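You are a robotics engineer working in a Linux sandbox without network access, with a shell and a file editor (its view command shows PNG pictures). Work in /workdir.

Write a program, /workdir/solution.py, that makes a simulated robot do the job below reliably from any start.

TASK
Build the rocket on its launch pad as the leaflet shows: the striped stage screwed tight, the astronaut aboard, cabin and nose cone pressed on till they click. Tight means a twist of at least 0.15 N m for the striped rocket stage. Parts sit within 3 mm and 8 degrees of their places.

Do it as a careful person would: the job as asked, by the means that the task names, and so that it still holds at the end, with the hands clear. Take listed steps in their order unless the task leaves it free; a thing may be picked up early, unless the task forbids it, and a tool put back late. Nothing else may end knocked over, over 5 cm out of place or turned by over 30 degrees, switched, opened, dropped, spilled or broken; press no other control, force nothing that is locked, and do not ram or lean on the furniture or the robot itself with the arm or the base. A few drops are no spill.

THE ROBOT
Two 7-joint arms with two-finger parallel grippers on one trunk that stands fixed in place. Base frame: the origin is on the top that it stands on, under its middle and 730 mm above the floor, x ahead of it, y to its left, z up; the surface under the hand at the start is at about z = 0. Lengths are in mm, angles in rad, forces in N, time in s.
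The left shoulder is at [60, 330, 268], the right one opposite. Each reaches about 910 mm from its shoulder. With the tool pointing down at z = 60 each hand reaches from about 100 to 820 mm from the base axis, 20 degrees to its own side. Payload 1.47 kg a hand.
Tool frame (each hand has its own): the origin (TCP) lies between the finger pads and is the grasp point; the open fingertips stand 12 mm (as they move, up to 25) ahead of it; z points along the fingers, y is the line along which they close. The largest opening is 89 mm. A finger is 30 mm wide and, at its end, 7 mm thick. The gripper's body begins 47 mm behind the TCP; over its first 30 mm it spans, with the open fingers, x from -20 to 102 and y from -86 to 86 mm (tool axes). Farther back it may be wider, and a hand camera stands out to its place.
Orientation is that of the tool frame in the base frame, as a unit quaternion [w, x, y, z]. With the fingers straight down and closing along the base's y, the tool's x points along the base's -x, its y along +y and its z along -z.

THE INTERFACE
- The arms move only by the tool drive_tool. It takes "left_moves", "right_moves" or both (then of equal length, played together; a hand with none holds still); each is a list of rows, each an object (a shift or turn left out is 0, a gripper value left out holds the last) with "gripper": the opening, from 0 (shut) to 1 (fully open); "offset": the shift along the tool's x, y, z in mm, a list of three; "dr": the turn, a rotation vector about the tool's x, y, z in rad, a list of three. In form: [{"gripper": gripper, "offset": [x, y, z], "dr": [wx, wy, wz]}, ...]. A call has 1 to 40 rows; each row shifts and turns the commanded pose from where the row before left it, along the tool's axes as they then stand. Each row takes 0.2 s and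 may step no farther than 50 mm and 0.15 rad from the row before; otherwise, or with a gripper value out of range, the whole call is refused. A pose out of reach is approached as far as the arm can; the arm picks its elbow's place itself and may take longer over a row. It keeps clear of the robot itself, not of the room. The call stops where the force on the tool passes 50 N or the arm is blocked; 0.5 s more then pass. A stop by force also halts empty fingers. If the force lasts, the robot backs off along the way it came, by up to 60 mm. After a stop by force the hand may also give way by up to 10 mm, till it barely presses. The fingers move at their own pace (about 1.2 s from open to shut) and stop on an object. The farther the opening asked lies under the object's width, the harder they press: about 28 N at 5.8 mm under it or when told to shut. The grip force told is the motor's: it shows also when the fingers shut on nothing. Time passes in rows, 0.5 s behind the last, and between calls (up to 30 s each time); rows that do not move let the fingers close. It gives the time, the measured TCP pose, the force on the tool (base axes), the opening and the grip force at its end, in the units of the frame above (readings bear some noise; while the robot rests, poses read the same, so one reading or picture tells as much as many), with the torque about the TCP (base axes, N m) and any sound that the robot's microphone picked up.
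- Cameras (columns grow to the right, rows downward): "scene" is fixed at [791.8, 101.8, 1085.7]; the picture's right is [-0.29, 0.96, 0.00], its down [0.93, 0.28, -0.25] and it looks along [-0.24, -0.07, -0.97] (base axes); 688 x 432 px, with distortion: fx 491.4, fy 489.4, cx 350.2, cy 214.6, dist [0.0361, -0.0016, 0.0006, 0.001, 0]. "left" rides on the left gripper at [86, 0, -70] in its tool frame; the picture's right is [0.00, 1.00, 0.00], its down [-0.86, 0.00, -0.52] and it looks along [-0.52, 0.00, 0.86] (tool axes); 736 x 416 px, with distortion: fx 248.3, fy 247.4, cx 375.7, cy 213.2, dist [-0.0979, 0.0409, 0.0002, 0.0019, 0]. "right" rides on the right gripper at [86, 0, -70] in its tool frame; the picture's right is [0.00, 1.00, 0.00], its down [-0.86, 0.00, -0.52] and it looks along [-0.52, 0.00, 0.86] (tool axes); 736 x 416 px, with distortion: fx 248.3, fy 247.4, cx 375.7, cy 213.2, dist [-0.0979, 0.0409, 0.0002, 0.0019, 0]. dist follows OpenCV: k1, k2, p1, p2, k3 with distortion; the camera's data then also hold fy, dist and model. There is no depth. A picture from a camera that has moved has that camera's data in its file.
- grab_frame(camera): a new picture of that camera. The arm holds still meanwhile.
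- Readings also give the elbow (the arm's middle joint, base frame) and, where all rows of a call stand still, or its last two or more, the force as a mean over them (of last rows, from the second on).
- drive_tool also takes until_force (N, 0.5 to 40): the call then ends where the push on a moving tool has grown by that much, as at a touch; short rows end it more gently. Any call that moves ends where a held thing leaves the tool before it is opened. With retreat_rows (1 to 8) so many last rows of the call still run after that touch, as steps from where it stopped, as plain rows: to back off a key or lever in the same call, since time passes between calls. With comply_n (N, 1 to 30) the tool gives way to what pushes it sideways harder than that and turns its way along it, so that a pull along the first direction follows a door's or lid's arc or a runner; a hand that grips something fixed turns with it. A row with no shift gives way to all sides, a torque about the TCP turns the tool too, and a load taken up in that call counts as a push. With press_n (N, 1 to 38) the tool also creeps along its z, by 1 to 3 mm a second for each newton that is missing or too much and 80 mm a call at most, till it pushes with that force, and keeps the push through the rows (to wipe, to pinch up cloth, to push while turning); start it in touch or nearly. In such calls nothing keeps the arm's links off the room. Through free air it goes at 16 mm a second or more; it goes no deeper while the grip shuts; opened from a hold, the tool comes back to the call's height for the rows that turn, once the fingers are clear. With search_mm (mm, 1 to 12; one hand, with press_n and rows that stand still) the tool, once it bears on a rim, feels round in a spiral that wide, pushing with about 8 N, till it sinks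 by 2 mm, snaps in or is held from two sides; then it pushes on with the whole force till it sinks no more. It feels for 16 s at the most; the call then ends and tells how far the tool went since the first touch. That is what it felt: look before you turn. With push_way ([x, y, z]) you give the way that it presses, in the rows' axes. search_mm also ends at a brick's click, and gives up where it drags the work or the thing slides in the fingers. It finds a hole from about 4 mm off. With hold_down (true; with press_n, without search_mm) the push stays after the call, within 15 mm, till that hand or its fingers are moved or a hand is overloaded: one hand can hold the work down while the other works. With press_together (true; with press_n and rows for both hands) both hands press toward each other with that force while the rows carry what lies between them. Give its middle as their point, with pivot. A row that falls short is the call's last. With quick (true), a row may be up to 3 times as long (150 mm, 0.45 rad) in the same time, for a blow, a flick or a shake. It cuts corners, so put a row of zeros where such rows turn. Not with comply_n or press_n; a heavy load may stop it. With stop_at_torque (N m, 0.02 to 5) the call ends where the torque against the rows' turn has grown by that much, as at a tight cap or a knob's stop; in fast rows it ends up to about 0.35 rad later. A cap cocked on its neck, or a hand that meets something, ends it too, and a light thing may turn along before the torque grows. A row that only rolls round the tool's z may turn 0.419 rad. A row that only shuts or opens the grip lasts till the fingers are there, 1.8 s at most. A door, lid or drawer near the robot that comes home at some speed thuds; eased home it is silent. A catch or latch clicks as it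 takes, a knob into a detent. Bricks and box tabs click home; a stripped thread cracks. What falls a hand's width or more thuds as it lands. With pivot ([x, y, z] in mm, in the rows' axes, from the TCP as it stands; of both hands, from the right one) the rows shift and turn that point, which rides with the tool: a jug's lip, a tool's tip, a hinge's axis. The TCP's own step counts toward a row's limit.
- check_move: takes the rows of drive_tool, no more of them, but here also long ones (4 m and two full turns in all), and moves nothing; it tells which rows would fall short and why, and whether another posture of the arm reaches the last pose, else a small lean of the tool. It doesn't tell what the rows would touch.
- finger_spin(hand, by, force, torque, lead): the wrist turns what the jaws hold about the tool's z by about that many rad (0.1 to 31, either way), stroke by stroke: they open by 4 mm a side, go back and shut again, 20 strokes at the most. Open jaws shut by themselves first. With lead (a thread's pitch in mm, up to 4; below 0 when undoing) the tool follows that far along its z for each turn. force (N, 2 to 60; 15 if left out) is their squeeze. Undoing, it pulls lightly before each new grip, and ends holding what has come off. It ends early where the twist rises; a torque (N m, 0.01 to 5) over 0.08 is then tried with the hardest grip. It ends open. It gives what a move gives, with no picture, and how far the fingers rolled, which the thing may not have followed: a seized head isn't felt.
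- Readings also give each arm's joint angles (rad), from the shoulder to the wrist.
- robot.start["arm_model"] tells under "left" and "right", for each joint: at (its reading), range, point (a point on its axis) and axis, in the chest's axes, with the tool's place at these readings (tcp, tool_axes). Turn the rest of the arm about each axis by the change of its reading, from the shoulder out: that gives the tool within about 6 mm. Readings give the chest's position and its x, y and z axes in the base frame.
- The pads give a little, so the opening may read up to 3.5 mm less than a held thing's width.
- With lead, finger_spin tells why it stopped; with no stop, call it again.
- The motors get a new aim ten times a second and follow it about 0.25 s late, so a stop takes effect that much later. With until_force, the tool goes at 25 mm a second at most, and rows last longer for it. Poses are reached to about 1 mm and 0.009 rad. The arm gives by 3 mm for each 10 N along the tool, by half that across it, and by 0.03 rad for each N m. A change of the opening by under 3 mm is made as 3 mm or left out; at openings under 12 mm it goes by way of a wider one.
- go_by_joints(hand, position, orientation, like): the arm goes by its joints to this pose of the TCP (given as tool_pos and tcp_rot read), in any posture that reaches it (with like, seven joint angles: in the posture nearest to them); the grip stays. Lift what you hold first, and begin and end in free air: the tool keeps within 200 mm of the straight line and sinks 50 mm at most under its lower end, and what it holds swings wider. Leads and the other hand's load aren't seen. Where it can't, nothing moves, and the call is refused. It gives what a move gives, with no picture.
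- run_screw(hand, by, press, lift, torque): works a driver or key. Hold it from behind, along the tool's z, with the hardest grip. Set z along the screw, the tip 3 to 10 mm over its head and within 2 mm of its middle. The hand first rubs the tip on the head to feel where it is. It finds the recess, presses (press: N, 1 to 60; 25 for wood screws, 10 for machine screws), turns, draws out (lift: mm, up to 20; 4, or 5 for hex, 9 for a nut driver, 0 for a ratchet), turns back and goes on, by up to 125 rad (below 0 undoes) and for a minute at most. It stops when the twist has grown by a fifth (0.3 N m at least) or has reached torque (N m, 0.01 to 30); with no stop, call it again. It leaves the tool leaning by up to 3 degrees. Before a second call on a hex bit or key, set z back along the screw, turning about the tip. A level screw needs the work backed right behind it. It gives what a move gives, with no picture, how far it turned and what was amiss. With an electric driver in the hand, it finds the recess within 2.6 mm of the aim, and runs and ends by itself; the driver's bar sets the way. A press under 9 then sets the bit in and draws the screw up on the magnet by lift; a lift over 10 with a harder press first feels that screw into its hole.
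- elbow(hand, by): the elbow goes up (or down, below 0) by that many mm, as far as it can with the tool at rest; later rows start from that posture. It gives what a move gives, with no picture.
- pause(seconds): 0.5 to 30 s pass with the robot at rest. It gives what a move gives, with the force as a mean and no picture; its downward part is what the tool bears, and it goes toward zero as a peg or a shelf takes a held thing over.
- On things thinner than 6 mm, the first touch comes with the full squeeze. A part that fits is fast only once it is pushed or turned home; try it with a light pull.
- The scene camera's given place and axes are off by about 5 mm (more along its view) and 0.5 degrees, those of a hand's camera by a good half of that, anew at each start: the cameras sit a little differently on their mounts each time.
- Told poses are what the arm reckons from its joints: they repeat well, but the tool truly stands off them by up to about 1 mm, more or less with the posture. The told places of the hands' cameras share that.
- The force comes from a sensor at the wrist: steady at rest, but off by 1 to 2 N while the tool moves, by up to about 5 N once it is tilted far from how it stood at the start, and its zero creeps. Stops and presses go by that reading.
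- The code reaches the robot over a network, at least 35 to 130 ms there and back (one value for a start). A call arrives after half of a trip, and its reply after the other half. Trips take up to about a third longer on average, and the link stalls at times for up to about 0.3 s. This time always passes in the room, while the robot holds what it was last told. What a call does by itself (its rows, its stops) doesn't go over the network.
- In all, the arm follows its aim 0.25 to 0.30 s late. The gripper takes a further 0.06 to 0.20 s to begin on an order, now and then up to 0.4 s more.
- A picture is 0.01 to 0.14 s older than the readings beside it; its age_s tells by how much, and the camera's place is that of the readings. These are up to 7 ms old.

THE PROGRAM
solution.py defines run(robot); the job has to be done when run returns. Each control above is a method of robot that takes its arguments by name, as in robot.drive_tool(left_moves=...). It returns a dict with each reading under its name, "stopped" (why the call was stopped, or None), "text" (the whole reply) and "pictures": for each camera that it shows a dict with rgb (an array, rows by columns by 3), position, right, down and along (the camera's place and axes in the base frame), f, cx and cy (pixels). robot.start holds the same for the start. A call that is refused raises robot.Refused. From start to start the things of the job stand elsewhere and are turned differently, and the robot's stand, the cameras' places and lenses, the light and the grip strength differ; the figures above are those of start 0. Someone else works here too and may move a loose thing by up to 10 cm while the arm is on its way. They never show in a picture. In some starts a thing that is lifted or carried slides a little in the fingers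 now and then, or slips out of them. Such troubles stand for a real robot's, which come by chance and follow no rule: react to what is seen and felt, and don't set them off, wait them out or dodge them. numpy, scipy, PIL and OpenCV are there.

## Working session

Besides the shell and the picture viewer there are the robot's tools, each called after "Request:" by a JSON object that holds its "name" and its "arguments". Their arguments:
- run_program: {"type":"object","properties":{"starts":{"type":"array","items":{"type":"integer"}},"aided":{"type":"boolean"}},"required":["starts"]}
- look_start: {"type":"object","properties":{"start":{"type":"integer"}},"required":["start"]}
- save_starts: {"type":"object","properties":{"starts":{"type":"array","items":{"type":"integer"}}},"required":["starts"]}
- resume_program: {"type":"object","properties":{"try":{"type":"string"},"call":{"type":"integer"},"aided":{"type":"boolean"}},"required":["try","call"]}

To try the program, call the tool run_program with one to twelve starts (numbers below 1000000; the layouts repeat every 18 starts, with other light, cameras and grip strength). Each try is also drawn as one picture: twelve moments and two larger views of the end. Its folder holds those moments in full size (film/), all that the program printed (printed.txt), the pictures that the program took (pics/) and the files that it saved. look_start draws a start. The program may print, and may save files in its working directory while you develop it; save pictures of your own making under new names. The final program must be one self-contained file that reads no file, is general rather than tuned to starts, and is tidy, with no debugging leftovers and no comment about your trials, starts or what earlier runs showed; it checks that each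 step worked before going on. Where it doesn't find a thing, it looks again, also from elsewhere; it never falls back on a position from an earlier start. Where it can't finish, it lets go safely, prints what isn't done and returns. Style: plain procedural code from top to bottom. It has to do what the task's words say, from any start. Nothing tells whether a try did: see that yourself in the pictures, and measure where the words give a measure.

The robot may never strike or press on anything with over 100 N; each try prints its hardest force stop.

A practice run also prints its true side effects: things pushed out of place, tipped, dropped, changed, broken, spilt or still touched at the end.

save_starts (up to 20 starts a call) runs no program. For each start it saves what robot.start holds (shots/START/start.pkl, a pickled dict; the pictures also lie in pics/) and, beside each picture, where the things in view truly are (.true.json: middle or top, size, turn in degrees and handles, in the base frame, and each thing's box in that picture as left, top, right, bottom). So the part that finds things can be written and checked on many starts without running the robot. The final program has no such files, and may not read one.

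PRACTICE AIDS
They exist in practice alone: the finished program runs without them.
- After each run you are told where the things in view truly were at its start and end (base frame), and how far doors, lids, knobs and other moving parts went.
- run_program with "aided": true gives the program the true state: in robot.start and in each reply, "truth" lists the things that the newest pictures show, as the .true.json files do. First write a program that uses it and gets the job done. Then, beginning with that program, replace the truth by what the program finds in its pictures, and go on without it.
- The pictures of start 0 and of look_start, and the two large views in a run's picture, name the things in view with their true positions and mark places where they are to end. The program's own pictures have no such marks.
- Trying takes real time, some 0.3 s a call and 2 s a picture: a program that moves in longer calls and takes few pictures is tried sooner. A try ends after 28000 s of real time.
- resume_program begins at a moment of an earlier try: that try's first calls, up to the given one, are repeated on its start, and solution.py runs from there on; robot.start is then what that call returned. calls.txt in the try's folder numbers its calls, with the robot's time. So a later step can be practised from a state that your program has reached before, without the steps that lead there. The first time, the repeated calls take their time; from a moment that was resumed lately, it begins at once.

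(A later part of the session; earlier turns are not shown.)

```bash
cd /workdir; cat src/j_build.py src/m_main.py src/z_dev.py; cat tmp/dev.py
```

```text
# ------------------------------------------------------------------------------------ building

# For each kind of part: the part that guides it, its seat in that part's frame, how far over the
# seat it enters, and how far over the seat it is in.
SEATS = {
    "nozzle": ("pad", shift(z=12), 92, 27),
    "tail": ("pad", shift(z=36), 68, 2.5),
    "fin": ("tail", shift(13.45, 0, -17), 39, 2.5),
    "ring": ("pad", shift(z=80), 24, 2.5),
    "stage": ("pad", shift(z=90), 14, 8.5),
    "cabin": ("stage", shift(z=50), 7, 3.5),
    "astronaut": ("cabin", shift(z=12), 28, 3.3),
    "nose": ("cabin", shift(z=32.7), 26, 3.8),
}
NOZZLE_DROP = 25
PECKS = [radius * level(angle) for radius, count in ((0.8, 6), (1.5, 10), (2.3, 14)) for angle in np.arange(count) * 2 * np.pi / count]
TIGHT = 0.22
THREAD_PITCH = 1.25
WRIST_SWING = 2.6


def seats_of(name):
    """The poses in which a part would be in its place."""
    base, seat, _, _ = SEATS[kind_of(name)]
    seats = [pose_of(base) @ spin(angle) @ seat for angle in turns_of("tail" if name in FINS else name)]
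    return [seat for seat in seats if name not in FINS
            or all(np.linalg.norm((seat - pose_of(other))[:3, 3]) > 8 for other in FINS if other in STATE["rocket"])]


def take_as_seated(name):
    """Counts a part to the rocket if it was seen in its place. Tells whether it was."""
    pose = pose_of(name)
    seat = min(seats_of(name), key=lambda seat: np.linalg.norm((seat - pose)[:3]))
    miss = (pose - seat)[:3, 3]
    show('seat check', pose, seat)  # DEV
    seated = np.linalg.norm(miss[:2]) < 2.5 and -2.5 < miss[2] < {"stage": 8.5, "cabin": 3.5, "nose": 3.8}.get(name, 2.2) and angle_between(pose[:3, 2], Z) < 0.12
    if seated:
        note(name, seat)
        STATE["rocket"].append(name)
    return seated


def bring(hand, name):
    """Carries the held part over its seat and measures both there. Gives the tool's pose at the seat."""
    thing = STATE["things"][name]
    base, _, entry, _ = SEATS[thing["kind"]]
    for _ in range(4):
        k = visit(hand, [shift(z=entry + 14) @ seat @ inverse(thing["in hand"]) for seat in seats_of(name)], 3)
        if k is None:
            raise Trouble(f"the {hand} hand can't bring the {name} to the rocket")
        view, before = look_in_hand(hand), pose_of("pad")
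        if not track_rocket([view]):
            find_rocket()
            continue
        show('pad moved', pose_of("pad"), before); b4 = pose_of(base)  # DEV
        guide = fit(SHAPES[base], pose_of(base), [view], (2.5, 1.5), (1, 1, 0.1, 0.001, 0.001, 0.01), others=solids([base], middle_of(base), 150))
        show('guide ' + base, guide, b4)  # DEV
        goal = guide @ inverse(pose_of(base)) @ seats_of(name)[k] @ inverse(thing["in hand"])
        if np.linalg.norm((shift(z=entry + 14) @ goal - STATE["aim"][hand])[:3, 3]) < 6:
            return goal
    raise Trouble(f"the {name} did not come to rest over its place")


def insert(hand, name, goal):
    """Lowers the held part to its seat. Where it lands on a rim, it tries again round that point."""
    _, _, entry, inside = SEATS[kind_of(name)]
    end = goal[2, 3] + (NOZZLE_DROP if name == "nozzle" else -2)
    drive(hand, shift(z=entry + 4) @ goal, 6)
    tare(hand)
    lowest, pecks = np.inf, []
    for _ in range(45):
        drive(hand, shift(z=end - STATE["aim"][hand][2, 3]) @ STATE["aim"][hand], 2.2, until_force=4)
        left = (told_pose(hand) - goal)[2, 3]
        print('   left', round(left, 1), (told_pose(hand) - goal)[:2, 3], felt(hand))  # DEV
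        if left < inside:
            return
        if left < lowest - 1.5:
            bear_down(hand, 7, 2)
            lowest, pecks = left, [told_pose(hand)[:3, 3] * [1, 1, 0] + offset for offset in PECKS]
            if (told_pose(hand) - goal)[2, 3] < left - 1.5:
                continue
        if not pecks:
            break
        above = goal[2, 3] + left + 2.5
        drive(hand, shift(z=above - STATE["aim"][hand][2, 3]) @ STATE["aim"][hand], 6)
        drive(hand, frame(pecks.pop(0) + above * Z, goal[:3, :3]), 6)
    raise Trouble(f"the {name} does not go in")


def put_on(name, attempt):
    """Fetches a part and puts it on the rocket."""
    for _ in range(4):
        hand, views = locate(name, attempt)
        if take_as_seated(name):
            return
        for hand in (hand, other_hand(hand)):
            park(other_hand(hand))
            cost, *plan = plan_mounting(hand, name, [shift(z=NOZZLE_DROP * (name == "nozzle")) @ seat for seat in seats_of(name)])
            print('   mounting cost', hand, cost)  # DEV
            if np.isfinite(cost) or pose_of(name)[2, 2] < 0.4:
                break
        if np.isfinite(cost):
            break
        rearrange(nearest_hands(middle_of(name))[0], name, views)
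    else:
        raise Trouble(f"the {name} did not come to stand")
    pick_up(hand, name, views, *plan)
    goal = bring(hand, name)
    STATE["clicks"] = 0
    insert(hand, name, goal)
    if felt(hand)[2] > 1.5:
        bear_down(hand, 0, 1)
    back_off(hand)
    note(name, goal @ STATE["things"][name]["in hand"])
    view = snap(hand)
    track_rocket([view], (3, 2))
    share = refit(name, [view], (0.3, 0.3, 4, 0.01, 0.01, 0.01), reaches=(6, 4, 2.5, 1.5))
    print('   seated share', round(share, 2))  # DEV
    if share < 0.15 or not take_as_seated(name):
        raise Trouble(f"the {name} is not seen in its place")


def come_over(name, attempt, tool, gap):
    """Takes a hand to where it will grip or press a part of the rocket, given as the tool's pose
    on that part. Gives the hand and that pose, as a last look has it."""
    hand = nearest_hands(middle_of(name))[attempt % 3 == 2]
    park(other_hand(hand))
    set_gap(hand, gap)
    for _ in range(3):
        tools = [spin(angle) @ tool for angle in turns_of(name)]
        k = visit(hand, [shift(z=APPROACH) @ pose_of(name) @ choice for choice in tools], 5)
        if k is None:
            break
        if track_rocket([snap(hand)]):
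            return hand, pose_of(name) @ tools[k]
        find_rocket()
    raise Trouble(f"the {hand} hand can't get at the {name}")


def wrist_roll(hand):
    """How far the wrist has rolled about the tool's z."""
    model = STATE["arms"][hand]
    return joint_angles(hand)[6] * np.sign(np.dot(model["axis"][6], model["tool_axes"][2]))


def twist_felt(hand):
    """The torque that resists a turn to the right, as the median of some readings."""
    readings = [felt(hand)[5]]
    while len(readings) < 5 and np.median(readings) > 0.1:
        act("pause", seconds=0.5)
        readings.append(felt(hand)[5])
    return np.median(readings)


def screw_tight(name, attempt):
    """Turns the stage down the stud, stroke by stroke, till it resists with the torque TIGHT."""
    hand, goal = come_over(name, attempt, shift(z=2) @ grasp_pose(name, 0), 64)
    drive(hand, goal, 10, until_force=6)
    twist = 0.0
    for _ in range(12):
        for _ in range(2):
            drive(hand, STATE["aim"][hand] @ spin(max(-WRIST_SWING - wrist_roll(hand), -3)), twist=0.4)
        if not track_rocket([snap(hand)], (5, 3, 2)):
            raise Trouble("the rocket has moved")
        show('stage from tool', pose_of(name), STATE["aim"][hand])  # DEV
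        drive(hand, shift(*(pose_of(name) - STATE["aim"][hand])[:2, 3]) @ STATE["aim"][hand], 3)
        tare(hand)
        if abs(set_gap(hand, 0) - GRIPS[name][0]) > 3:
            raise Trouble("the fingers missed the stage")
        while wrist_roll(hand) < WRIST_SWING - 0.1 and twist < TIGHT:
            bear_down(hand, 14, 2)
            angle = min(WRIST_SWING - wrist_roll(hand), 1.3) if twist < 0.1 else 0.03 + 0.8 * (TIGHT - twist)
            drive(hand, STATE["aim"][hand] @ spin(angle) @ shift(z=THREAD_PITCH * angle / (2 * np.pi)), twist=min(0.1, angle / 2), stop_at_torque=0.09)
            twist = twist_felt(hand)
            print('   roll', round(wrist_roll(hand), 2), 'twist', round(twist, 3), felt(hand), told_pose(hand)[:3, 3])  # DEV
        bear_down(hand, 0, 1)
        set_gap(hand, 64)
        if twist >= TIGHT:
            break
    drive(hand, shift(z=APPROACH) @ STATE["aim"][hand], 15)
    view = snap(hand)
    track_rocket([view])
    seat = pose_of(name)
    refit(name, [view], (0.3, 0.3, 4, 0.01, 0.01, 0.01), reaches=(6, 4, 2.5, 1.5))
    height = (pose_of(name) - seat)[2, 3]
    print('   stage height', height)  # DEV
    note(name, seat)
    if twist < TIGHT or height > 2.5:
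        raise Trouble("the stage is not tight on its seat")


def press_home(name, attempt):
    """Presses on the cabin's floor or the nose's tip with shut fingertips till it clicks."""
    if STATE["clicks"]:
        return
    top, aside = {"cabin": (16.7, 0), "nose": (69.4, 3.5)}[name]
    hand, goal = come_over(name, attempt, pointing_down(top * Z, 0) @ shift(0, aside, -finger_reach(0)), 0)
    drive(hand, shift(z=28 if name == "cabin" else 10) @ goal, 10)
    tare(hand)
    drive(hand, shift(z=-5) @ goal, 2.2, until_force=4)
    if abs((told_pose(hand) - goal)[2, 3] - 1) > 3.5:
        raise Trouble(f"the fingers did not land on the {name}")
    for force in (9, 15, 21, 27, 33, 38, 42):
        if not STATE["clicks"]:
            bear_down(hand, force, 2)
            print('   press', force, (told_pose(hand) - goal)[:3, 3], felt(hand))  # DEV
    bear_down(hand, 0, 1)
    drive(hand, shift(z=APPROACH) @ STATE["aim"][hand], 10)
    if not STATE["clicks"]:
        raise Trouble(f"the {name} did not click")


def make_room(name, attempt):
    """Moves loose parts that lie on or against the launch pad to a board."""
    for part in itertools.chain(*LOOK_ALIKES):
        if part in STATE["things"] and np.linalg.norm((middle_of(part) - middle_of(name))[:2]) < 62 + SHAPES[part]["radius"]:
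            hand, views = locate(part, attempt)
            rearrange(hand, part, views)


# ------------------------------------------------------------------------------------- the job

STEPS = [(make_room, "pad"), (put_on, "nozzle"), (put_on, "tail"), *[(put_on, fin) for fin in FINS], (put_on, "ring"),
         (put_on, "stage"), (screw_tight, "stage"), (put_on, "cabin"), (press_home, "cabin"), (put_on, "astronaut"),
         (put_on, "nose"), (press_home, "nose")]


def free_hands():
    """Brings both hands clear and empty after a step that failed."""
    for hand in HANDS:
        if STATE["held"][hand]:
            try:
                drive(hand, shift(z=50) @ STATE["aim"][hand], 10)
                set_down(hand)
            except Trouble as trouble:
                print(trouble)
        if STATE["held"][hand]:
            drive(hand, shift(z=-STATE["aim"][hand][2, 3]) @ STATE["aim"][hand], 5, until_force=3)
        if STATE["aim"][hand][2, 3] < 280:
            back_off(hand)


def do_step(step, name):
    """Tries a step till it works, five times at the most. Tells whether it did."""
    for attempt in range(5):
        try:
            step(name, attempt)
            return True
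        except Trouble as trouble:
            print(f"{step.__name__} {name}: {trouble}")
            free_hands()
    return False


def run(robot):
    begin(robot)
    homes = {hand: shift(z=max(0, 350 - pose[2, 3])) @ pose for hand, pose in STATE["aim"].items()}
    done = 0
    try:
        survey()
        while done < len(STEPS) and do_step(*STEPS[done]):
            done += 1
        for hand in HANDS:
            visit(hand, [homes[hand]])
    except Trouble as trouble:
        print(trouble)
    print("Not done:", ", ".join(f"{step.__name__} {name}" for step, name in STEPS[done:]) or "nothing")

# ---- development wrapper (not part of the final program)
import pickle, time as _time, traceback, os, sys
np.set_printoptions(precision=2, suppress=True, linewidth=200)
_SHOTS = []
_snap = snap
def snap(camera, tag=''):
    r = STATE["robot"].grab_frame(camera=camera); pic = r["pictures"][camera]
    f = sys._getframe(1); tag = f.f_code.co_name
    if tag == 'look_round': tag = f.f_back.f_code.co_name
    _SHOTS.append(dict(pic, tag=tag + ':' + _STEP[0], hand=camera, gap={h: finger_gap(h) for h in HANDS}, truth=r.get('truth'),
                       things={n: t['pose'].copy() for n, t in STATE['things'].items()}, held=dict(STATE['held']), time=STATE['now']['time_s'],
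                       inhand={n: t['in hand'].copy() for n, t in STATE['things'].items() if 'in hand' in t}, rocket=list(STATE['rocket']), table=dict(STATE['table']),
                       cal={k: v.copy() for k, v in STATE['mount error'].items()}, aim={h: told_pose(h) for h in HANDS}, joints={h: joint_angles(h) for h in HANDS}, arms=STATE['arms'], chest=STATE['chest']))
    if r.get('truth'): STATE['truth'] = r['truth']
    return make_view(pic, camera, finger_gap(camera) if camera in HANDS else None)
_act = act
def act(control, **a):
    try: return _act(control, **a)
    finally:
        r = STATE['now']
        h = a.get('hand') or ('left' if 'left_moves' in a else 'right')
        extra = [l for l in r['text'].split('\n') if not l.startswith(('time_s', 'left_', 'right_', 'chest', 'left joints', 'right joints', 'hardest', 'stops so'))]
        extra = [l for l in extra if 'as much as was asked' not in l and 'torque grew by the amount' not in l]
        if extra or VERBOSE:
            print('   .', r['time_s'], control, h, {k: v for k, v in a.items() if 'moves' not in k and k not in ('hand', 'position', 'orientation', 'like')} or '', r[h + '_tool_pos'], 'F', r[h + '_wrist_force'], 'gap', r[h + '_finger_gap'], ' | '.join(extra)[:330])
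VERBOSE = False
_STEP = ['']
_WORDS = dict(pad='launch pad', nozzle='nozzle', tail='tail', ring='locking', fin='rocket fin', astronaut='astro', stage='stage', cabin='cabin', nose='nose', leaflet='leaflet')
def _vs_truth(name, pose):
    m = carry(pose, SHAPES[kind_of(name)]['middle'])
    T = [t for t in STATE.get('truth') or [] if _WORDS.get(kind_of(name), name) in t['name']]
    s = f"at {m.round(1)} tilt {np.degrees(np.arccos(np.clip(pose[2, 2], -1, 1))):.0f}"
    if not T: return s
    t = min(T, key=lambda t: np.linalg.norm(m - t['centre']))
    return s + f" | truth off {(m - t['centre']).round(1)} tilt {t['tilt']} dyaw {np.degrees(wrap(heading(pose[:3, 0]) - np.radians(t['yaw']), LOOKS[kind_of(name)][1] or 1e-9)):.1f}"
_search = search
def search(names, views, middle, within):
    r = _search(names, views, middle, within)
    for n in names: print('   search', n, len(views), within, f'{r[n][0]:.2f} {_vs_truth(n, r[n][1])}' if n in r else 'none')
    return r
_do_step = do_step
def do_step(step, name):
    k = STEPS.index((step, name))
    if k < STATE.get('resume at', 0): return True
    STATE['resume at'] = k
    if not STATE.pop('just resumed', False): checkpoint(f'{k} {step.__name__} {name}')
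    _STEP[0] = name
    if k >= STOP_AT: raise Trouble('dev stop')
    return _do_step(step, name)
STOP_AT = 99
def checkpoint(tag):
    os.makedirs('/workdir/ckpt', exist_ok=True)
    act('pause', seconds=0.5)
    keep = {k: v for k, v in STATE.items() if k not in ('robot', 'now', 'truth')}
    keep['things'] = {n: {k: v for k, v in t.items() if k not in ('shape', 'views')} for n, t in STATE['things'].items()}
    pickle.dump(keep, open('/workdir/ckpt/%s.pkl' % _key(STATE['now']), 'wb'))
    print('==', tag, 'time', STATE['now']['time_s'], 'call', _CALLS[0], 'real', round(_time.time() - _T0[0]), 'shots', len(_SHOTS), flush=True)
def _key(r):
    return '%.1f_%.0f_%.0f' % (r['time_s'], r['left_tool_pos'][0], r['right_tool_pos'][0])
_survey = survey
def survey():
    robot = STATE['robot']
    if robot.start['time_s'] < 1:
        _survey(); print('   pad', _vs_truth('pad', pose_of('pad')), {k: np.r_[v[:3, 3], turn_vector(v[:3, :3]) * 1000].round(1).tolist() for k, v in STATE['mount error'].items()}); return
    import glob
    files = glob.glob('/workdir/ckpt/*.pkl')
    parts = lambda f: [float(x) for x in os.path.basename(f)[:-4].split('_')]
    off = lambda f: abs(parts(f)[0] - robot.start['time_s']) + abs(parts(f)[1] - robot.start['left_tool_pos'][0]) + abs(parts(f)[2] - robot.start['right_tool_pos'][0])
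    print('resumed', min(files, key=off), off(min(files, key=off)))
    STATE.update(pickle.load(open(min(files, key=off), 'rb')), robot=robot, now=robot.start)
    STATE['just resumed'] = True
    for n, t in STATE['things'].items(): t['shape'] = SHAPES[t['kind']]
_CALLS = [0]; _T0 = [0]
class _Counting:
    def __init__(self, robot): self.robot, self.start = robot, robot.start
    def __getattr__(self, name):
        f = getattr(self.robot, name)
        if name == 'Refused': return f
        def call(**a):
            _CALLS[0] += 1
            return f(**a)
        return call
def show(tag, pose, ref=None):
    p = pose if ref is None else inverse(ref) @ pose
    print('  ', tag, p[:3, 3], 'deg', np.degrees(turn_vector(p[:3, :3])))
_run = run
def run(robot):
    t0 = _T0[0] = _time.time(); c0 = _time.process_time()
    log = open('log.txt', 'w', buffering=1); out = sys.stdout; sys.stdout = log
    try: _run(_Counting(robot))
    except Exception: traceback.print_exc(file=log)
    finally:
        pickle.dump(_SHOTS, open('shots.pkl', 'wb'))
        print('real', round(_time.time() - t0), 'cpu', round(_time.process_time() - c0), 'pictures', len(_SHOTS), 'sim', STATE['now']['time_s'])
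        sys.stdout = out; log.close()
        print(''.join(l for l in open('log.txt') if not l.startswith(('  ', '=='))))
import pickle,time,sys
import glob
for f in sorted(glob.glob('/workdir/src/[a-m]_*.py')): exec(compile(open(f).read(),f,'exec'))
np.set_printoptions(precision=2,suppress=True,linewidth=170)
def load(run):
    sh=pickle.load(open(f'/workdir/runs/{run}/shots.pkl','rb'))
    out=[]
    for s in sh:
        v=make_view(s,s['hand'],s['gap'].get(s['hand']));v['tag']=s['tag'];v['truth']=s.get('truth');v['raw']=s['rgb'];v['gap']=s['gap'].get(s['hand']);out.append(v)
    return out
def truth(v,name):
    return [t for t in v['truth'] if name in t['name']]
def draw(v,things,size=330,half=None,others=(),at=None,label=''):
    shape,pose=things[0]
    c=project(v,carry(pose,shape['middle']) if at is None else np.array(at,float))
    if half is None: half=np.abs(project(v,carry(pose,shape['corners']))-c).max()*1.25
    k=size/(2*half)
    M=np.array([[k,0,size/2-k*c[0]],[0,k,size/2-k*c[1]]])
    im=cv2.warpAffine(np.ascontiguousarray(v['raw'][...,::-1]),M,(size,size),flags=cv2.INTER_CUBIC)
    for shape,pose in things:
        P,T=seen_outline(v,shape,pose,others)
        if len(P)==0: continue
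        g,d,cl=match_edges(v,P,T,2)
        for p,dd,cc in zip(project(v,P)@M[:,:2].T+M[:,2],d,cl):
            cv2.circle(im,(int(p[0]*16),int(p[1]*16)),14,(0,255,0) if abs(dd)<.8 and cc>.3 else (255,0,255),-1,cv2.LINE_AA,4)
    cv2.putText(im,label,(2,12),0,.42,(0,255,255),1)
    return im
def sheet(ims,cols=4,out='/workdir/tmp/a.png'):
    ims=list(ims)
    while len(ims)%cols: ims.append(np.zeros_like(ims[0]))
    cv2.imwrite(out,np.vstack([np.hstack(ims[i:i+cols]) for i in range(0,len(ims),cols)]))
def dimfit(build,par,groups,fixed=(),cams=False,reaches=(5,4,3,2,2,1.5,1.5),slack=(20,20,20,.5,.5,.5),others=(),psl=2.,vsl=.3):
    """groups: list of [pose, views]; par dict"""
    names=[k for k in par if k not in fixed];p0=dict(par)
    for reach in reaches:
        shape=build(**par);pert=[build(**dict(par,**{k:par[k]+.03})) for k in names]
        nv=sum(len(g[1]) for g in groups)
        n=len(names)+6*len(groups)+12+3*nv;Js=[];rs=[];iv=0;rr=[]
        for gi,(pose,views) in enumerate(groups):
            mid=carry(pose,shape['middle'])
            for v in views:
                P,T=seen_outline(v,shape,pose,others);iv+=1
                if len(P)<5: continue
                g,d,cl=match_edges(v,P,T,reach);w=cl/(1+(d/(.4*reach))**2)/.6;rr.append(d[cl>.3])
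                J=np.zeros((len(P),n));eye=carry(inverse(pose),camera_pose(v)[:3,3]);L=carry(inverse(pose),P)
                for k,sp in enumerate(pert):
                    Q,TQ=outline(sp,eye);D=((L[:,None]-Q[None])**2).sum(-1);j=D.argmin(1)
                    dd=Q[j]-L;dd-=TQ[j]*(dd*TQ[j]).sum(1,keepdims=True);dd[np.linalg.norm(dd,axis=1)>.1]=0
                    J[:,k]=((dd@pose[:3,:3].T)*g).sum(1)/.03
                o=len(names)+6*gi;J[:,o:o+6]=np.c_[g,np.cross(P-mid,g)]
                Cp=camera_pose(v);o=len(names)+6*len(groups)+6*(v['camera']=='right')
                J[:,o:o+6]=-np.c_[g@Cp[:3,:3],np.cross(P-Cp[:3,3],g)@Cp[:3,:3]]
                o=n-3*nv+3*(iv-1);J[:,o:o+3]=g
                Js.append(J*w[:,None]);rs.append(d*w)
        sl=np.r_[[psl]*len(names),list(slack)*len(groups),([5,5,5,.01,.01,.01] if cams else [1e-6]*6)*2,[vsl]*(3*nv)]
        Js.append(np.diag(1/sl));rs.append(np.zeros(n))
        x=np.linalg.lstsq(np.vstack(Js),np.concatenate(rs),rcond=None)[0]
        for k,nm in enumerate(names): par[nm]+=x[k]
        for gi,g in enumerate(groups):
            o=len(names)+6*gi;g[0]=moved(g[0],x[o:o+6],carry(g[0],shape['middle']))
        for i,h in enumerate(HANDS):
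            o=len(names)+6*len(groups)+6*i;STATE['mount error'][h]=STATE['mount error'][h]@frame(x[o:o+3],turn(x[o+3:o+6]))
    print({k:round(float(v),2) for k,v in par.items()},'mad px',round(float(np.median(np.abs(np.concatenate(rr)))),3),'view shifts rms',x[n-3*nv:].reshape(-1,3).std(0))
    for pose,_ in groups: print('  pose',pose[:3,3],'axis',pose[:3,2].round(3),'yaw',round(np.degrees(heading(pose[:3,0])),1))
    if cams:
        for h in HANDS: print(h,STATE['mount error'][h][:3,3],turn_vector(STATE['mount error'][h][:3,:3])*1000)
    return build(**par)
def plane(v,o,u,w,ur,vr,ppm=5,st=10):
    a=np.arange(ur[0],ur[1],1/ppm);b=np.arange(vr[1],vr[0],-1/ppm)
    m=project(v,np.array(o,float)+a[None,:,None]*np.array(u)+b[:,None,None]*np.array(w)).astype(np.float32)
    im=cv2.remap(np.ascontiguousarray(v['raw'][...,::-1]),m[...,0],m[...,1],cv2.INTER_CUBIC)
    for a in range(int(np.ceil(ur[0]/st))*st,ur[1],st):
        x=int((a-ur[0])*ppm);cv2.putText(im,str(a),(x+1,10),0,.35,(0,255,255),1);im[::8,x]=(0,255,255)
    for b in range(int(np.ceil(vr[0]/st))*st,vr[1],st):
        y=min(int((vr[1]-b)*ppm),len(im)-1);cv2.putText(im,str(b),(1,y-1),0,.35,(0,255,255),1);im[y,::8]=(0,255,255)
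    return im
def sideview(v,o,ax=Z,z0=-10):
    d=np.array(o)-camera_pose(v)[:3,3];u=unit(np.cross(d,ax))
    return plane(v,o,u,ax,(-38,38),(z0,z0+76))
def topview(v,o,yaw=0):
    return plane(v,o,level(np.radians(yaw)),level(np.radians(yaw+90)),(-38,38),(-38,38))

def load(run):
    sh=pickle.load(open(glob.glob(f'/workdir/runs/{run}*/shots.pkl')[0],'rb'))
    out=[]
    for s in sh:
        if 'arms' in s:
            STATE.update(arms=s['arms'],chest=s['chest'],now={**{h+'_joint angles':s['joints'][h] for h in HANDS},**{h+'_finger_gap':s['gap'][h] for h in HANDS}})
        v=make_view(s,s['hand'],s['gap'].get(s['hand']));v.update(tag=s['tag'],truth=s.get('truth'),raw=s['rgb'],gap=s['gap'].get(s['hand']),s=s);out.append(v)
    if 'cal' in sh[-1]: STATE['mount error']=sh[-1]['cal']
    return out
def ls(sh):
    print(' '.join(f"{i}:{v['camera'][0]}:{v['tag']}@{v['s']['time']:.0f}" for i,v in enumerate(sh)))
def crop(v,at,half=70,size=420,label=''):
    c=project(v,np.array(at,float));k=size/(2*half)
    im=cv2.warpAffine(np.ascontiguousarray(v['raw'][...,::-1]),np.array([[k,0,size/2-k*c[0]],[0,k,size/2-k*c[1]]]),(size,size),flags=cv2.INTER_CUBIC)
    cv2.putText(im,label,(2,12),0,.42,(0,255,255),1);return im
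def rel(sh,i,j,h):
    v=dict(sh[j]);T=v['tool'] if v['camera']==h else v['s']['aim'][h]
    D=sh[i]['tool']@inverse(T);v['told']=D@v['told'];v['blockers']=[(a,D@b,c) for a,b,c in v['blockers']];return v

def restore(v):
    """STATE as it was when the picture was taken"""
    s=v['s'];STATE['things'].clear()
    for n,p in s['things'].items(): note(n,p.copy())
    for n,p in s.get('inhand',{}).items():
        if n in STATE['things']: STATE['things'][n]['in hand']=p.copy()
    STATE['rocket']=list(s.get('rocket',[]));STATE['held']=dict(s['held']);STATE['mount error']=dict(s['cal']);STATE['table']=dict(s.get('table',{}))
WORDS=dict(pad='launch pad', nozzle='nozzle', tail='tail', ring='locking', fin='rocket fin', astronaut='astro', stage='stage', cabin='cabin', nose='nose', leaflet='leaflet')
def tru(v,name,m=None):
    T=[t for t in v['truth'] or [] if WORDS.get(kind_of(name),name) in t['name']]
    if m is None: m=middle_of(name)
    return min(T,key=lambda t:np.linalg.norm(m-t['centre'])) if T else None
```

```bash
cd /workdir; ls runs; wc -l runs/018*/log.txt; grep -v '^   \. .*search' runs/018_start21/log.txt | cut -c1-210 | head -230
```

```text
002_start1
003_start0
004_start0
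005_start0
006_start0
007_start0
008_start0
009_start0
010_start0
011_start0
012_start0
013_start0
014_start0
015_start0
015_start14
016_start18
016_start19
016_start20
016_start21
016_start22
016_start23
016_start24
016_start25
016_start26
017_start27
017_start28
017_start29
017_start30
017_start31
017_start32
017_start33
017_start34
017_start35
018_start19
018_start21
   674 runs/018_start19/log.txt
   778 runs/018_start21/log.txt
  1452 total
   search leaflet 7 680 0.37 at [216.4 -83.2 130.1] tilt 0
   search fin board 7 680 0.33 at [515.8 242.9  17.7] tilt 0
   search hull board 7 680 0.40 at [ 494.2 -332.9    6.2] tilt 0 | truth off [ 1.2 -0.9  0.2] tilt 0 dyaw 0.4
   search pad 7 680 0.32 at [476.1 -68.2  52.2] tilt 0 | truth off [ 0.1 -1.2  0.2] tilt 0 dyaw -3.7
   search nozzle 9 680 0.65 at [ 341.3 -378.4   19.5] tilt 26 | truth off [-0.7  0.6 -0.5] tilt 25 dyaw 0.0
   search stage 9 680 0.50 at [ 475.9 -271.2   41.5] tilt 3 | truth off [-1.1 -0.2  0.5] tilt 0 dyaw 0.0
   search tail 9 680 0.43 at [ 541.5 -371.7   34.5] tilt 4 | truth off [-1.5 -0.7  0.5] tilt 0 dyaw -0.3
   search cabin 9 680 0.29 at [559.7 104.9  21.6] tilt 3 | truth off [-2.3  4.9 -4.4] tilt 18 dyaw -0.0
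   search ring 9 680 0.69 at [620.2 -79.3   5.6] tilt 0 | truth off [0.2 0.7 0.6] tilt 0 dyaw 0.0
   search nose 9 680 0.62 at [598.  268.1  31.8] tilt 114 | truth off [-1.   0.1  0.8] tilt 115 dyaw 0.0
   search astronaut 9 680 0.42 at [483.4  80.1  27.2] tilt 1 | truth off [-0.6  0.1  4.2] tilt 0 dyaw 0.0
   search pad 10 140 0.54 at [475.  -67.3  53.3] tilt 0 | truth off [-1.  -0.3  1.3] tilt 0 dyaw -0.2
   pad at [475.1 -67.2  52.9] tilt 0 | truth off [-0.9 -0.2  0.9] tilt 0 dyaw -0.1 {'left': [-3.0, 0.5, 2.8, -2.5, 0.3, 5.3], 'right': [-1.7, 1.1, 0.7, 0.6, -0.1, -1.0], 'scene': [-0.4, 0.2, 6.3, -1.4, 0.3, 0.3
== 0 make_room pad time 79.4 call 46 real 96 shots 19
== 1 put_on nozzle time 80.5 call 47 real 97 shots 19
   search nozzle 2 130 0.72 at [ 341.8 -378.3   21.1] tilt 26 | truth off [-0.2  0.7  1.1] tilt 25 dyaw 0.0
   seat check [ -54.41 -332.33   -1.98] deg [  6.67 -24.86  -3.74]
   mounting cost right inf
   mounting cost left inf
   turning cost right 8.831343618474094
   last look, share 0.63 [-0.18 -0.24 -0.14] deg [-0.08  0.09  2.52]
   gripped nozzle 40.0 26.8
   in hand, share 0.58 slid 3.8 [-2.42 -0.6   0.98] deg [-0.14  2.77  1.06]
   search nozzle 2 130 0.74 at [ 413.3 -332.4   25.6] tilt 0 | truth off [0.3 0.6 1.6] tilt 0 dyaw -0.0
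   seat check [-104.5  -251.72    1.23] deg [-0.08  0.01  7.29]
   mounting cost right 3.671793954203557
   last look, share 0.68 [-0.08  0.04  0.08] deg [-0.   -0.   -5.58]
   gripped nozzle 41.6 28.0
   in hand, share 0.70 slid 2.9 [-1.17  0.31 -0.4 ] deg [0.15 0.18 0.03]
   in hand, share 0.71 slid 1.5 [-0.45  0.32 -0.37] deg [ 0.18  0.01 -0.02]
   pad moved [-0.    0.08  0.05] deg [ 0.   -0.    0.35]
   guide pad [ 0. -0.  0.] deg [ 0. -0. -0.]
   left 24.0 [-0.03 -0.51] [ 0.3  -0.1   0.    0.02  0.05  0.01]
   seated share 0.53
   seat check [ 0.12  0.17 -0.43] deg [ 0.01 -0.16 -0.96]
== 2 put_on tail time 150.8 call 92 real 183 shots 29
   search stage 2 130 0.46 at [ 477.1 -271.5   42.2] tilt 0 | truth off [ 0.1 -0.5  1.2] tilt 0 dyaw -0.0
   search tail 2 130 0.41 at [ 542.7 -370.5   35.6] tilt 0 | truth off [-0.3  0.5  1.6] tilt 0 dyaw -0.5
   seat check [ 290.78 -109.83  -22.74] deg [-0.08 -0.06 40.27]
   mounting cost right 0.020934929161676157
   last look, share 0.45 [-0.09 -0.06  0.06] deg [ 0.   -0.    0.29]
   gripped tail 48.0 26.8
   in hand, share 0.43 slid 2.4 [-0.98  0.32 -0.11] deg [0.16 0.21 0.41]
   in hand, share 0.08 slid 0.2 [-0.07  0.02  0.01] deg [-0.03  0.12 -0.1 ]
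   pad moved [ 0.46  0.35 -0.09] deg [-0.   0.  -1.3]
   guide pad [ 0.01 -0.03 -0.  ] deg [0.   0.   0.01]
   left 49.3 [-0.12 -0.86] [-0.5  -1.3   0.7  -0.08  0.09 -0.02]
   left 0.7 [-1.82 -1.16] [ 1.2   0.6   0.8  -0.02 -0.02  0.01]
   seated share 0.34
   seat check [0.07 0.34 0.43] deg [ 0.09 -0.13 -1.08]
== 3 put_on fin 1 time 193.5 call 122 real 240 shots 35
   search fin 1 2 130 0.52 at [574.7 178.9  43.3] tilt 1 | truth off [-0.3 -0.1  0.3] tilt 2 dyaw -0.5
   seat check [190.54 132.52  -6.58] deg [-0.76  1.33 52.26]
   mounting cost left 2.990443212338808
   last look, share 0.51 [-0.05 -0.1   0.13] deg [-0.    0.02  0.14]
   gripped fin 1 4.0 25.3
   in hand, share 0.62 slid 1.4 [ 1.76  0.17 -2.22] deg [ 0.07 -0.45  0.04]
   in hand, share 0.64 slid 1.7 [ 1.63 -0.01 -2.22] deg [-0.04 -0.63  0.02]
   pad moved [-0.74  0.64  0.33] deg [-0.07 -0.06 -1.34]
   guide tail [-0.1   0.13 -0.02] deg [-0.01  0.   -0.02]
   left 39.2 [ 0.82 -0.09] [-0.4   0.1   0.3  -0.01 -0.03  0.  ]
   left 38.9 [1.92 0.71] [-0.1   0.1   0.3  -0.02 -0.03  0.01]
   left 39.1 [1.02 1.11] [-0.4   0.3   0.2  -0.03 -0.05  0.01]
   left 39.0 [0.12 0.91] [-0.3   0.2   0.7  -0.02 -0.04  0.  ]
   left -1.0 [-0.08 -0.19] [ 0.    0.    0.4  -0.03 -0.02  0.  ]
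   seated share 0.36
   seat check [-0.04  0.21  0.92] deg [0.33 0.09 0.25]
== 4 put_on fin 2 time 244.7 call 162 real 308 shots 41
   search fin 2 2 130 0.52 at [524.3 182.7  43.2] tilt 1 | truth off [-0.7 -0.3  0.2] tilt 2 dyaw 0.4
   seat check [147.27 166.51  -6.38] deg [-0.54  1.42 53.56]
   mounting cost left 3.190293481255341
   last look, share 0.46 [ 0.04 -0.02 -0.07] deg [-0.03 -0.07  0.15]
   gripped fin 2 4.0 25.5
   in hand, share 0.63 slid 2.8 [ 1.56  0.18 -2.73] deg [ 0.06 -0.35  0.04]
   in hand, share 0.63 slid 3.0 [ 1.61 -0.03 -2.89] deg [-0.05 -0.58  0.02]
   pad moved [ 0.44 -0.11  0.4 ] deg [-0.03  0.06 -0.02]
   guide tail [ 0.05  0.09 -0.02] deg [0.   0.01 0.07]
   left -1.5 [0.1  0.02] [-0.1  -0.3   0.1   0.04 -0.02  0.  ]
   seated share 0.26
   seat check [0.19 0.11 0.05] deg [-0.1   0.09 -1.19]
== 5 put_on fin 3 time 279.5 call 187 real 348 shots 47
   search fin 3 2 130 0.52 at [474.2 186.9  43.5] tilt 2 | truth off [ 0.2 -0.1  0.5] tilt 2 dyaw 0.4
   seat check [-139.02 -193.03   -5.61] deg [   1.81    0.48 -128.09]
   mounting cost left 3.156141041050529
   last look, share 0.52 [ 0.14 -0.05 -0.2 ] deg [-0.18 -0.17 -0.02]
   gripped fin 3 4.0 25.5
   in hand, share 0.64 slid 1.7 [ 2.04  0.18 -1.88] deg [ 0.11 -0.46  0.03]
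   in hand, share 0.66 slid 1.3 [ 1.49  0.   -1.76] deg [-0.04 -0.68  0.02]
   pad moved [-0.29 -0.51  0.1 ] deg [ 0.04 -0.03 -0.22]
   guide tail [ 0.02  0.04 -0.01] deg [ 0.01 -0.    0.17]
   left 39.5 [0.15 0.45] [-0.2  -0.7   0.2   0.05  0.05  0.  ]
   left 20.8 [-2.15  0.65] [ 0.9  -1.6   0.1   0.04  0.05 -0.03]
   left -0.2 [-3.05  1.15] [ 2.3  -3.6   1.6   0.05  0.03 -0.12]
   seated share 0.0
put_on fin 3: the fin 3 is not seen in its place
   search fin 3 2 130 0.53 at [443.2 -84.1  50.7] tilt 0 | truth off [0.2 0.9 1.7] tilt 1 dyaw -0.1
   seat check [-1.4  -1.22  1.19] deg [0.26 0.83 0.78]
== 6 put_on fin 4 time 337.8 call 228 real 436 shots 55
   search fin 4 2 130 0.51 at [424.1 190.9  43.7] tilt 1 | truth off [ 0.1 -0.1  0.7] tilt 2 dyaw 0.3
   seat check [-239.19   80.97   -5.5 ] deg [ -1.54   0.82 143.18]
   mounting cost left 4.640123583471556
   last look, share 0.51 [-0.09 -0.27  0.12] deg [-0.13  0.11  0.24]
   gripped fin 4 4.0 25.5
   in hand, share 0.62 slid 1.2 [ 1.47  0.18 -1.66] deg [ 0.06 -0.39  0.04]
   in hand, share 0.65 slid 0.8 [ 0.99 -0.04 -1.24] deg [-0.01 -0.24  0.02]
   pad moved [-0.36  0.93  0.31] deg [ 0.03  0.04 -1.24]
   guide tail [ 0.07  0.03 -0.  ] deg [ 0.01  0.   -0.36]
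   left 16.7 [ 0.31 -0.54] [ 0.7  -1.1  -0.3  -0.09 -0.02  0.01]
   left 0.0 [-1.39 -0.64] [ 2.1  -1.8   2.2  -0.04  0.01 -0.01]
   seated share 0.39
   seat check [ 0.76  0.12 -1.29] deg [ 0.51  0.01 -0.16]
== 7 put_on ring time 379.1 call 258 real 492 shots 61
   search cabin 2 130 0.17 at [620.6 -80.1  26.7] tilt 4 | truth off [  59.6 -181.1    0.7] tilt 18 dyaw 0.0
   search ring 2 130 0.65 at [620.3 -79.6   7.1] tilt 3 | truth off [0.3 0.4 2.1] tilt 0 dyaw -0.0
   seat check [127.19  77.8  -78.96] deg [1.85 2.37 7.18]
   mounting cost right 5.021101856692576
   last look, share 0.65 [ 0.36 -0.14 -0.36] deg [-2.18 -2.09 10.24]
   gripped ring 52.0 27.3
   in hand, share 0.69 slid 2.7 [-1.79  0.27  0.57] deg [-0.02 -0.01 -0.04]
   in hand, share 0.61 slid 1.0 [-0.88  0.23  0.58] deg [ 0.12 -0.25 -0.02]
   pad moved [ 0.33 -0.25 -0.34] deg [ 0.01 -0.03  0.26]
   guide pad [0.21 0.09 0.01] deg [ 0.    0.   -0.02]
   left 1.2 [-0.11 -0.25] [-0.7  -0.3   0.2  -0.01 -0.09 -0.01]
   seated share 0.66
   seat check [-0.2   0.2  -0.26] deg [-0.1  -0.12 -0.11]
== 8 put_on stage time 425.1 call 285 real 542 shots 67
   search stage 2 130 0.56 at [ 476.9 -270.9   42.1] tilt 0 | truth off [-0.1  0.1  1.1] tilt 0 dyaw -0.0
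   seat check [ -25.65 -204.03  -76.9 ] deg [ -0.05  -0.01 -10.33]
   mounting cost right 0.0020961364042174175
   last look, share 0.53 [-0.06 -0.17  0.01] deg [-0.   -0.   -0.24]
   gripped stage 47.6 27.5
   in hand, share 0.19 slid 3.5 [-1.25  0.22 -0.35] deg [-0.09  0.26  0.06]
   in hand, share 0.05 slid 1.8 [-0.54  0.18 -0.19] deg [0.02 0.4  0.02]
   pad moved [0.08 0.41 0.22] deg [-0.03 -0.01 -0.36]
   guide pad [ 0.08 -0.13 -0.01] deg [ 0.  0. -0.]
   left 13.5 [-0.06 -0.38] [-0.5   0.1   0.7  -0.15  0.05 -0.01]
   left 5.7 [-1.26 -1.18] [ 1.7   1.3   0.7  -0.07 -0.06  0.02]
   seated share 0.38
   seat check [ 0.33 -0.22  4.86] deg [ 0.09 -0.22 -0.35]
== 9 screw_tight stage time 460.7 call 313 real 587 shots 73
   stage from tool [-1.09  0.29 49.38] deg [ -42.84 -174.8    -0.05]
   roll -1.31 twist 0.01 [-1.1  -2.4  15.4  -0.25  0.37  0.01] [472.4 -65.8 139.9]
   roll -0.02 twist 0.02 [-2.5   0.2  13.   -0.19 -0.07  0.02] [471.5 -65.7 139.7]
   roll 1.26 twist 0.02 [ 2.1   3.6  11.2  -0.32  0.06  0.02] [471.5 -64.3 139.3]
   roll 2.53 twist 0.02 [ 2.3   0.4  13.1  -0.13  0.19  0.02] [472.3 -64.3 138.8]
   stage from tool [-0.52  0.73 45.45] deg [ -45.07 -174.22   -0.1 ]
   roll -1.28 twist 0.02 [-3.8  -3.   14.8  -0.12  0.22  0.02] [472.5 -66.2 137.5]
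   roll -0.01 twist 0.03 [-4.5  -0.5  13.2  -0.16 -0.1   0.03] [471.2 -65.7 137.2]
   roll 1.29 twist 0.04 [ 2.5   3.9  11.8  -0.34  0.03  0.04] [470.9 -64.2 136.7]
   roll 2.55 twist 0.04 [ 2.8   0.2  12.   -0.09 -0.16  0.04] [472.6 -64.1 136.2]
   stage from tool [-1.35  1.54 39.91] deg [ -44.55 -174.34   -0.13]
   roll -1.29 twist 0.03 [-2.   -1.1  14.1  -0.3   0.18  0.03] [472.4 -65.5 133.7]
   roll -0.01 twist 0.02 [ 0.3   0.9  12.8  -0.18  0.02  0.02] [471.8 -65.6 133.3]
   roll 1.28 twist 0.04 [ 0.1   1.1  12.8  -0.45  0.11  0.04] [471.7 -64.6 132.7]
   roll 2.54 twist 0.03 [ 0.9  -0.3  12.7  -0.25 -0.04  0.03] [472.4 -64.4 132.4]
   stage from tool [-2.11  1.02 35.05] deg [ -44.82 -174.26   -0.15]
   roll -1.3 twist 0.03 [-0.9  -1.3  13.5  -0.09 -0.02  0.03] [472.4 -66.  129.5]
   roll -0.01 twist 0.01 [-2.8  -0.3  13.7  -0.1  -0.03  0.01] [471.2 -65.5 129.1]
   roll 1.27 twist 0.0 [ 3.    2.5  11.3  -0.08  0.14  0.  ] [471.6 -64.7 128.7]
   roll 2.53 twist 0.03 [ 1.6   1.7  11.9  -0.02 -0.15  0.03] [472.3 -64.5 128.4]
   stage from tool [-1.88  0.28 29.36] deg [ -44.99 -174.14   -0.15]
   roll -1.29 twist 0.04 [-1.3  -2.8  14.7  -0.33  0.22  0.04] [472.6 -65.9 126.1]
   roll -0.02 twist 0.04 [-3.3  -0.3  14.4  -0.19  0.01  0.04] [471.2 -65.6 125.9]
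   roll 1.27 twist 0.04 [ 2.7   3.   13.9  -0.49  0.33  0.04] [471.3 -64.6 125.3]
   roll 1.76 twist -0.07 [-0.5  -0.6   1.9  -0.07  0.19 -0.07] [471.7 -63.8 125.3]
   roll 1.76 twist 0.08 [-0.2  -0.4   1.   -0.04  0.13  0.08] [471.7 -64.1 125.3]
   roll 1.77 twist 0.05 [ 0.   -0.5   1.   -0.06  0.12  0.05] [471.7 -64.2 125.3]
   roll 1.78 twist -0.17 [-0.4   0.    0.9  -0.06  0.07 -0.17] [471.3 -64.3 125.3]
   roll 1.78 twist -0.11 [-0.4   0.8   0.2   0.03 -0.05 -0.11] [471.2 -64.4 125.1]
   roll 1.79 twist 0.05 [ 0.9   0.8   0.   -0.24  0.01  0.05] [471.3 -64.8 125.1]
   roll 1.79 twist -0.04 [ 0.5   0.    0.9  -0.24  0.16 -0.04] [471.1 -64.8 125.1]
   roll 1.79 twist 0.06 [-0.4   0.2   1.   -0.35  0.04  0.06] [471.1 -64.9 125. ]
   roll 1.81 twist -0.01 [-0.8  -1.4   0.2   0.03  0.11 -0.01] [470.6 -65.  125. ]
   roll 1.8 twist -0.05 [-0.9  -1.9   1.9  -0.12 -0.02 -0.05] [471.  -65.7 124.9]
   roll 1.8 twist -0.06 [-0.2  -1.3   0.2  -0.01  0.01 -0.06] [470.8 -65.8 124.7]
   roll 1.81 twist -0.05 [-0.4  -1.2   0.2   0.    0.12 -0.05] [470.5 -65.7 124.4]
   roll 1.8 twist 0.01 [ 1.8   0.5  -0.3  -0.06  0.19  0.01] [470.5 -66.3 124. ]
   roll 1.81 twist -0.01 [-0.3   0.    0.6  -0.1  -0.17 -0.01] [470.2 -66.2 123.8]
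   roll 1.81 twist -0.03 [ 1.4   0.4  -0.4  -0.17  0.13 -0.03] [470.  -66.3 123.5]
   roll 1.8 twist 0.0 [ 1.4  -0.4  -0.1   0.05  0.2   0.  ] [470.3 -66.9 123.3]
   roll 1.8 twist 0.03 [ 0.2  -1.1   0.1  -0.11  0.13  0.03] [470.4 -67.1 123.1]
   roll 1.8 twist -0.01 [-0.8  -1.1   1.   -0.16  0.07 -0.01] [470.3 -67.3 123.1]
   roll 1.81 twist -0.02 [ 2.6   0.9  -0.1  -0.05  0.17 -0.02] [470.6 -67.8 122.7]
   roll 1.81 twist 0.0 [ 0.7  -0.3  -0.5   0.12  0.12  0.  ] [470.6 -68.3 122.6]
   roll 1.8 twist 0.07 [ 0.   -0.3   1.4  -0.18  0.45  0.07] [470.7 -68.3 122.4]
   roll 1.8 twist -0.05 [-0.8  -1.7   1.1  -0.06  0.15 -0.05] [470.7 -68.8 122.3]
   roll 1.8 twist 0.02 [-1.3  -0.6   0.8  -0.16  0.1   0.02] [470.3 -69.3 122.1]
   roll 1.8 twist 0.01 [-1.5  -0.4   0.7  -0.14  0.07  0.01] [469.8 -69.6 122.1]
   roll 1.79 twist -0.03 [ 1.4  -0.3  -0.3  -0.25  0.11 -0.03] [470.2 -69.7 121.9]
   roll 1.79 twist -0.01 [ 1.4  -1.9   0.5  -0.06  0.13 -0.01] [470.4 -70.1 121.7]
   roll 1.78 twist -0.05 [-0.3  -0.8   1.1  -0.03  0.09 -0.05] [470.2 -69.6 121.6]
   roll 1.79 twist -0.03 [ 0.6  -1.3   0.3   0.04  0.21 -0.03] [470.1 -70.4 121.4]
   roll 1.78 twist -0.01 [-0.6  -0.6   0.9  -0.11  0.17 -0.01] [469.9 -70.3 121.3]
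   roll 1.78 twist 0.02 [-0.2   1.   -0.5  -0.02  0.03  0.02] [469.8 -71.1 121.3]
   roll 1.77 twist -0.01 [ 0.2  -1.5   0.3  -0.06  0.16 -0.01] [470.2 -71.6 121.1]
   roll 1.77 twist -0.02 [ 0.2  -1.3   0.5  -0.27  0.05 -0.02] [470.1 -71.8 120.9]
   roll 1.76 twist 0.0 [-0.8  -0.5   1.5  -0.36  0.1   0.  ] [469.8 -71.7 120.8]
   roll 1.76 twist 0.07 [-0.3  -2.1   1.3  -0.01  0.29  0.07] [470.  -72.4 120.5]
   roll 1.76 twist -0.09 [-1.1  -0.9   0.7  -0.12  0.13 -0.09] [469.7 -72.5 120.3]
   roll 1.75 twist -0.07 [ 0.9  -0.4  -0.3  -0.23  0.09 -0.07] [469.5 -72.7 120.2]
   roll 1.74 twist 0.0 [-2.   -0.5   1.1  -0.17  0.07  0.  ] [469.5 -73.8 120.5]
   roll 1.74 twist -0.01 [-0.5  -1.2   0.1  -0.14  0.09 -0.01] [469.3 -74.6 120. ]
   roll 1.74 twist 0.06 [-0.4  -1.1  -0.1   0.09  0.26  0.06] [469.  -74.8 119.8]
   roll 1.73 twist -0.03 [-2.9  -1.    1.   -0.14  0.05 -0.03] [468.6 -75.1 119.8]
   roll 1.72 twist -0.05 [ 0.   -1.3   0.8  -0.15  0.03 -0.05] [468.7 -75.4 119.7]
   roll 1.72 twist -0.01 [ 0.1  -0.9  -0.1  -0.03  0.22 -0.01] [468.5 -75.5 119.4]
   roll 1.72 twist 0.0 [ 0.4  -1.2   0.   -0.06  0.34  0.  ] [468.1 -75.3 119.3]
   roll 1.72 twist 0.03 [-0.5  -1.5   0.6  -0.1   0.07  0.03] [468.5 -76.1 119.1]
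   roll 1.72 twist -0.04 [-2.2  -1.9   1.4  -0.13  0.17 -0.04] [467.6 -76.2 118.8]
   roll 1.72 twist 0.02 [-1.1  -1.2  -0.1   0.08  0.3   0.02] [467.1 -76.3 118.4]
   roll 1.72 twist -0.04 [ 0.4  -2.1   0.   -0.11  0.07 -0.04] [467.4 -77.2 117.9]
   roll 1.72 twist -0.04 [ 0.   -0.8  -0.5   0.01  0.15 -0.04] [467.2 -77.1 117.8]
   roll 1.72 twist 0.0 [-0.6  -1.1   0.4   0.1   0.25  0.  ] [467.1 -77.4 117.6]
   roll 1.71 twist -0.04 [-2.5   0.    1.3  -0.13  0.16 -0.04] [466.6 -77.2 117.6]
   roll 1.71 twist 0.03 [-0.5  -1.8  -0.3   0.    0.17  0.03] [466.7 -78.2 117.1]
   roll 1.72 twist -0.05 [-1.3   2.3  -0.8  -0.2   0.21 -0.05] [465.5 -77.  116.6]
   roll 1.72 twist -0.07 [-1.7  -1.3   0.4  -0.12 -0.04 -0.07] [465.5 -77.7 116.4]
   roll 1.72 twist -0.06 [ 0.1   2.3  -0.8  -0.11  0.12 -0.06] [464.8 -77.4 116.1]
   roll 1.72 twist -0.09 [-1.1  -0.8   0.7  -0.2   0.27 -0.09] [464.4 -77.4 115.7]
   roll 1.72 twist -0.01 [-1.   -1.1   0.7  -0.02  0.12 -0.01] [464.2 -77.4 115.4]
   roll 1.73 twist -0.12 [-0.5   1.4   0.1  -0.19  0.05 -0.12] [463.3 -77.  115.1]
   roll 1.74 twist 0.01 [-1.7   0.2   1.1   0.08  0.15  0.01] [463.1 -77.4 114.9]
   roll 1.74 twist -0.05 [-0.8   0.8   0.4   0.13  0.14 -0.05] [462.9 -76.3 114.6]
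   roll 1.76 twist -0.17 [-1.8  -1.5   2.3  -0.26  0.19 -0.17] [462.8 -76.9 114.5]
   roll 1.78 twist 0.02 [-0.5  -0.1   0.   -0.16  0.    0.02] [462.4 -76.9 114.3]
   roll 1.79 twist -0.04 [-0.9   0.5   0.6  -0.1   0.25 -0.04] [462.2 -76.7 114. ]
   roll 1.8 twist -0.01 [ 0.4   1.4   0.1   0.06  0.16 -0.01] [462.  -77.1 113.8]
   roll 1.81 twist -0.08 [-0.7  -0.3  -0.3  -0.03  0.05 -0.08] [461.8 -77.2 113.8]
   roll 1.82 twist 0.03 [-0.8   0.5   0.2  -0.21  0.08  0.03] [461.6 -77.3 113.7]
   roll 1.83 twist 0.09 [ 0.    0.1  -0.3  -0.09  0.1   0.02] [461.6 -77.3 113.7]
```

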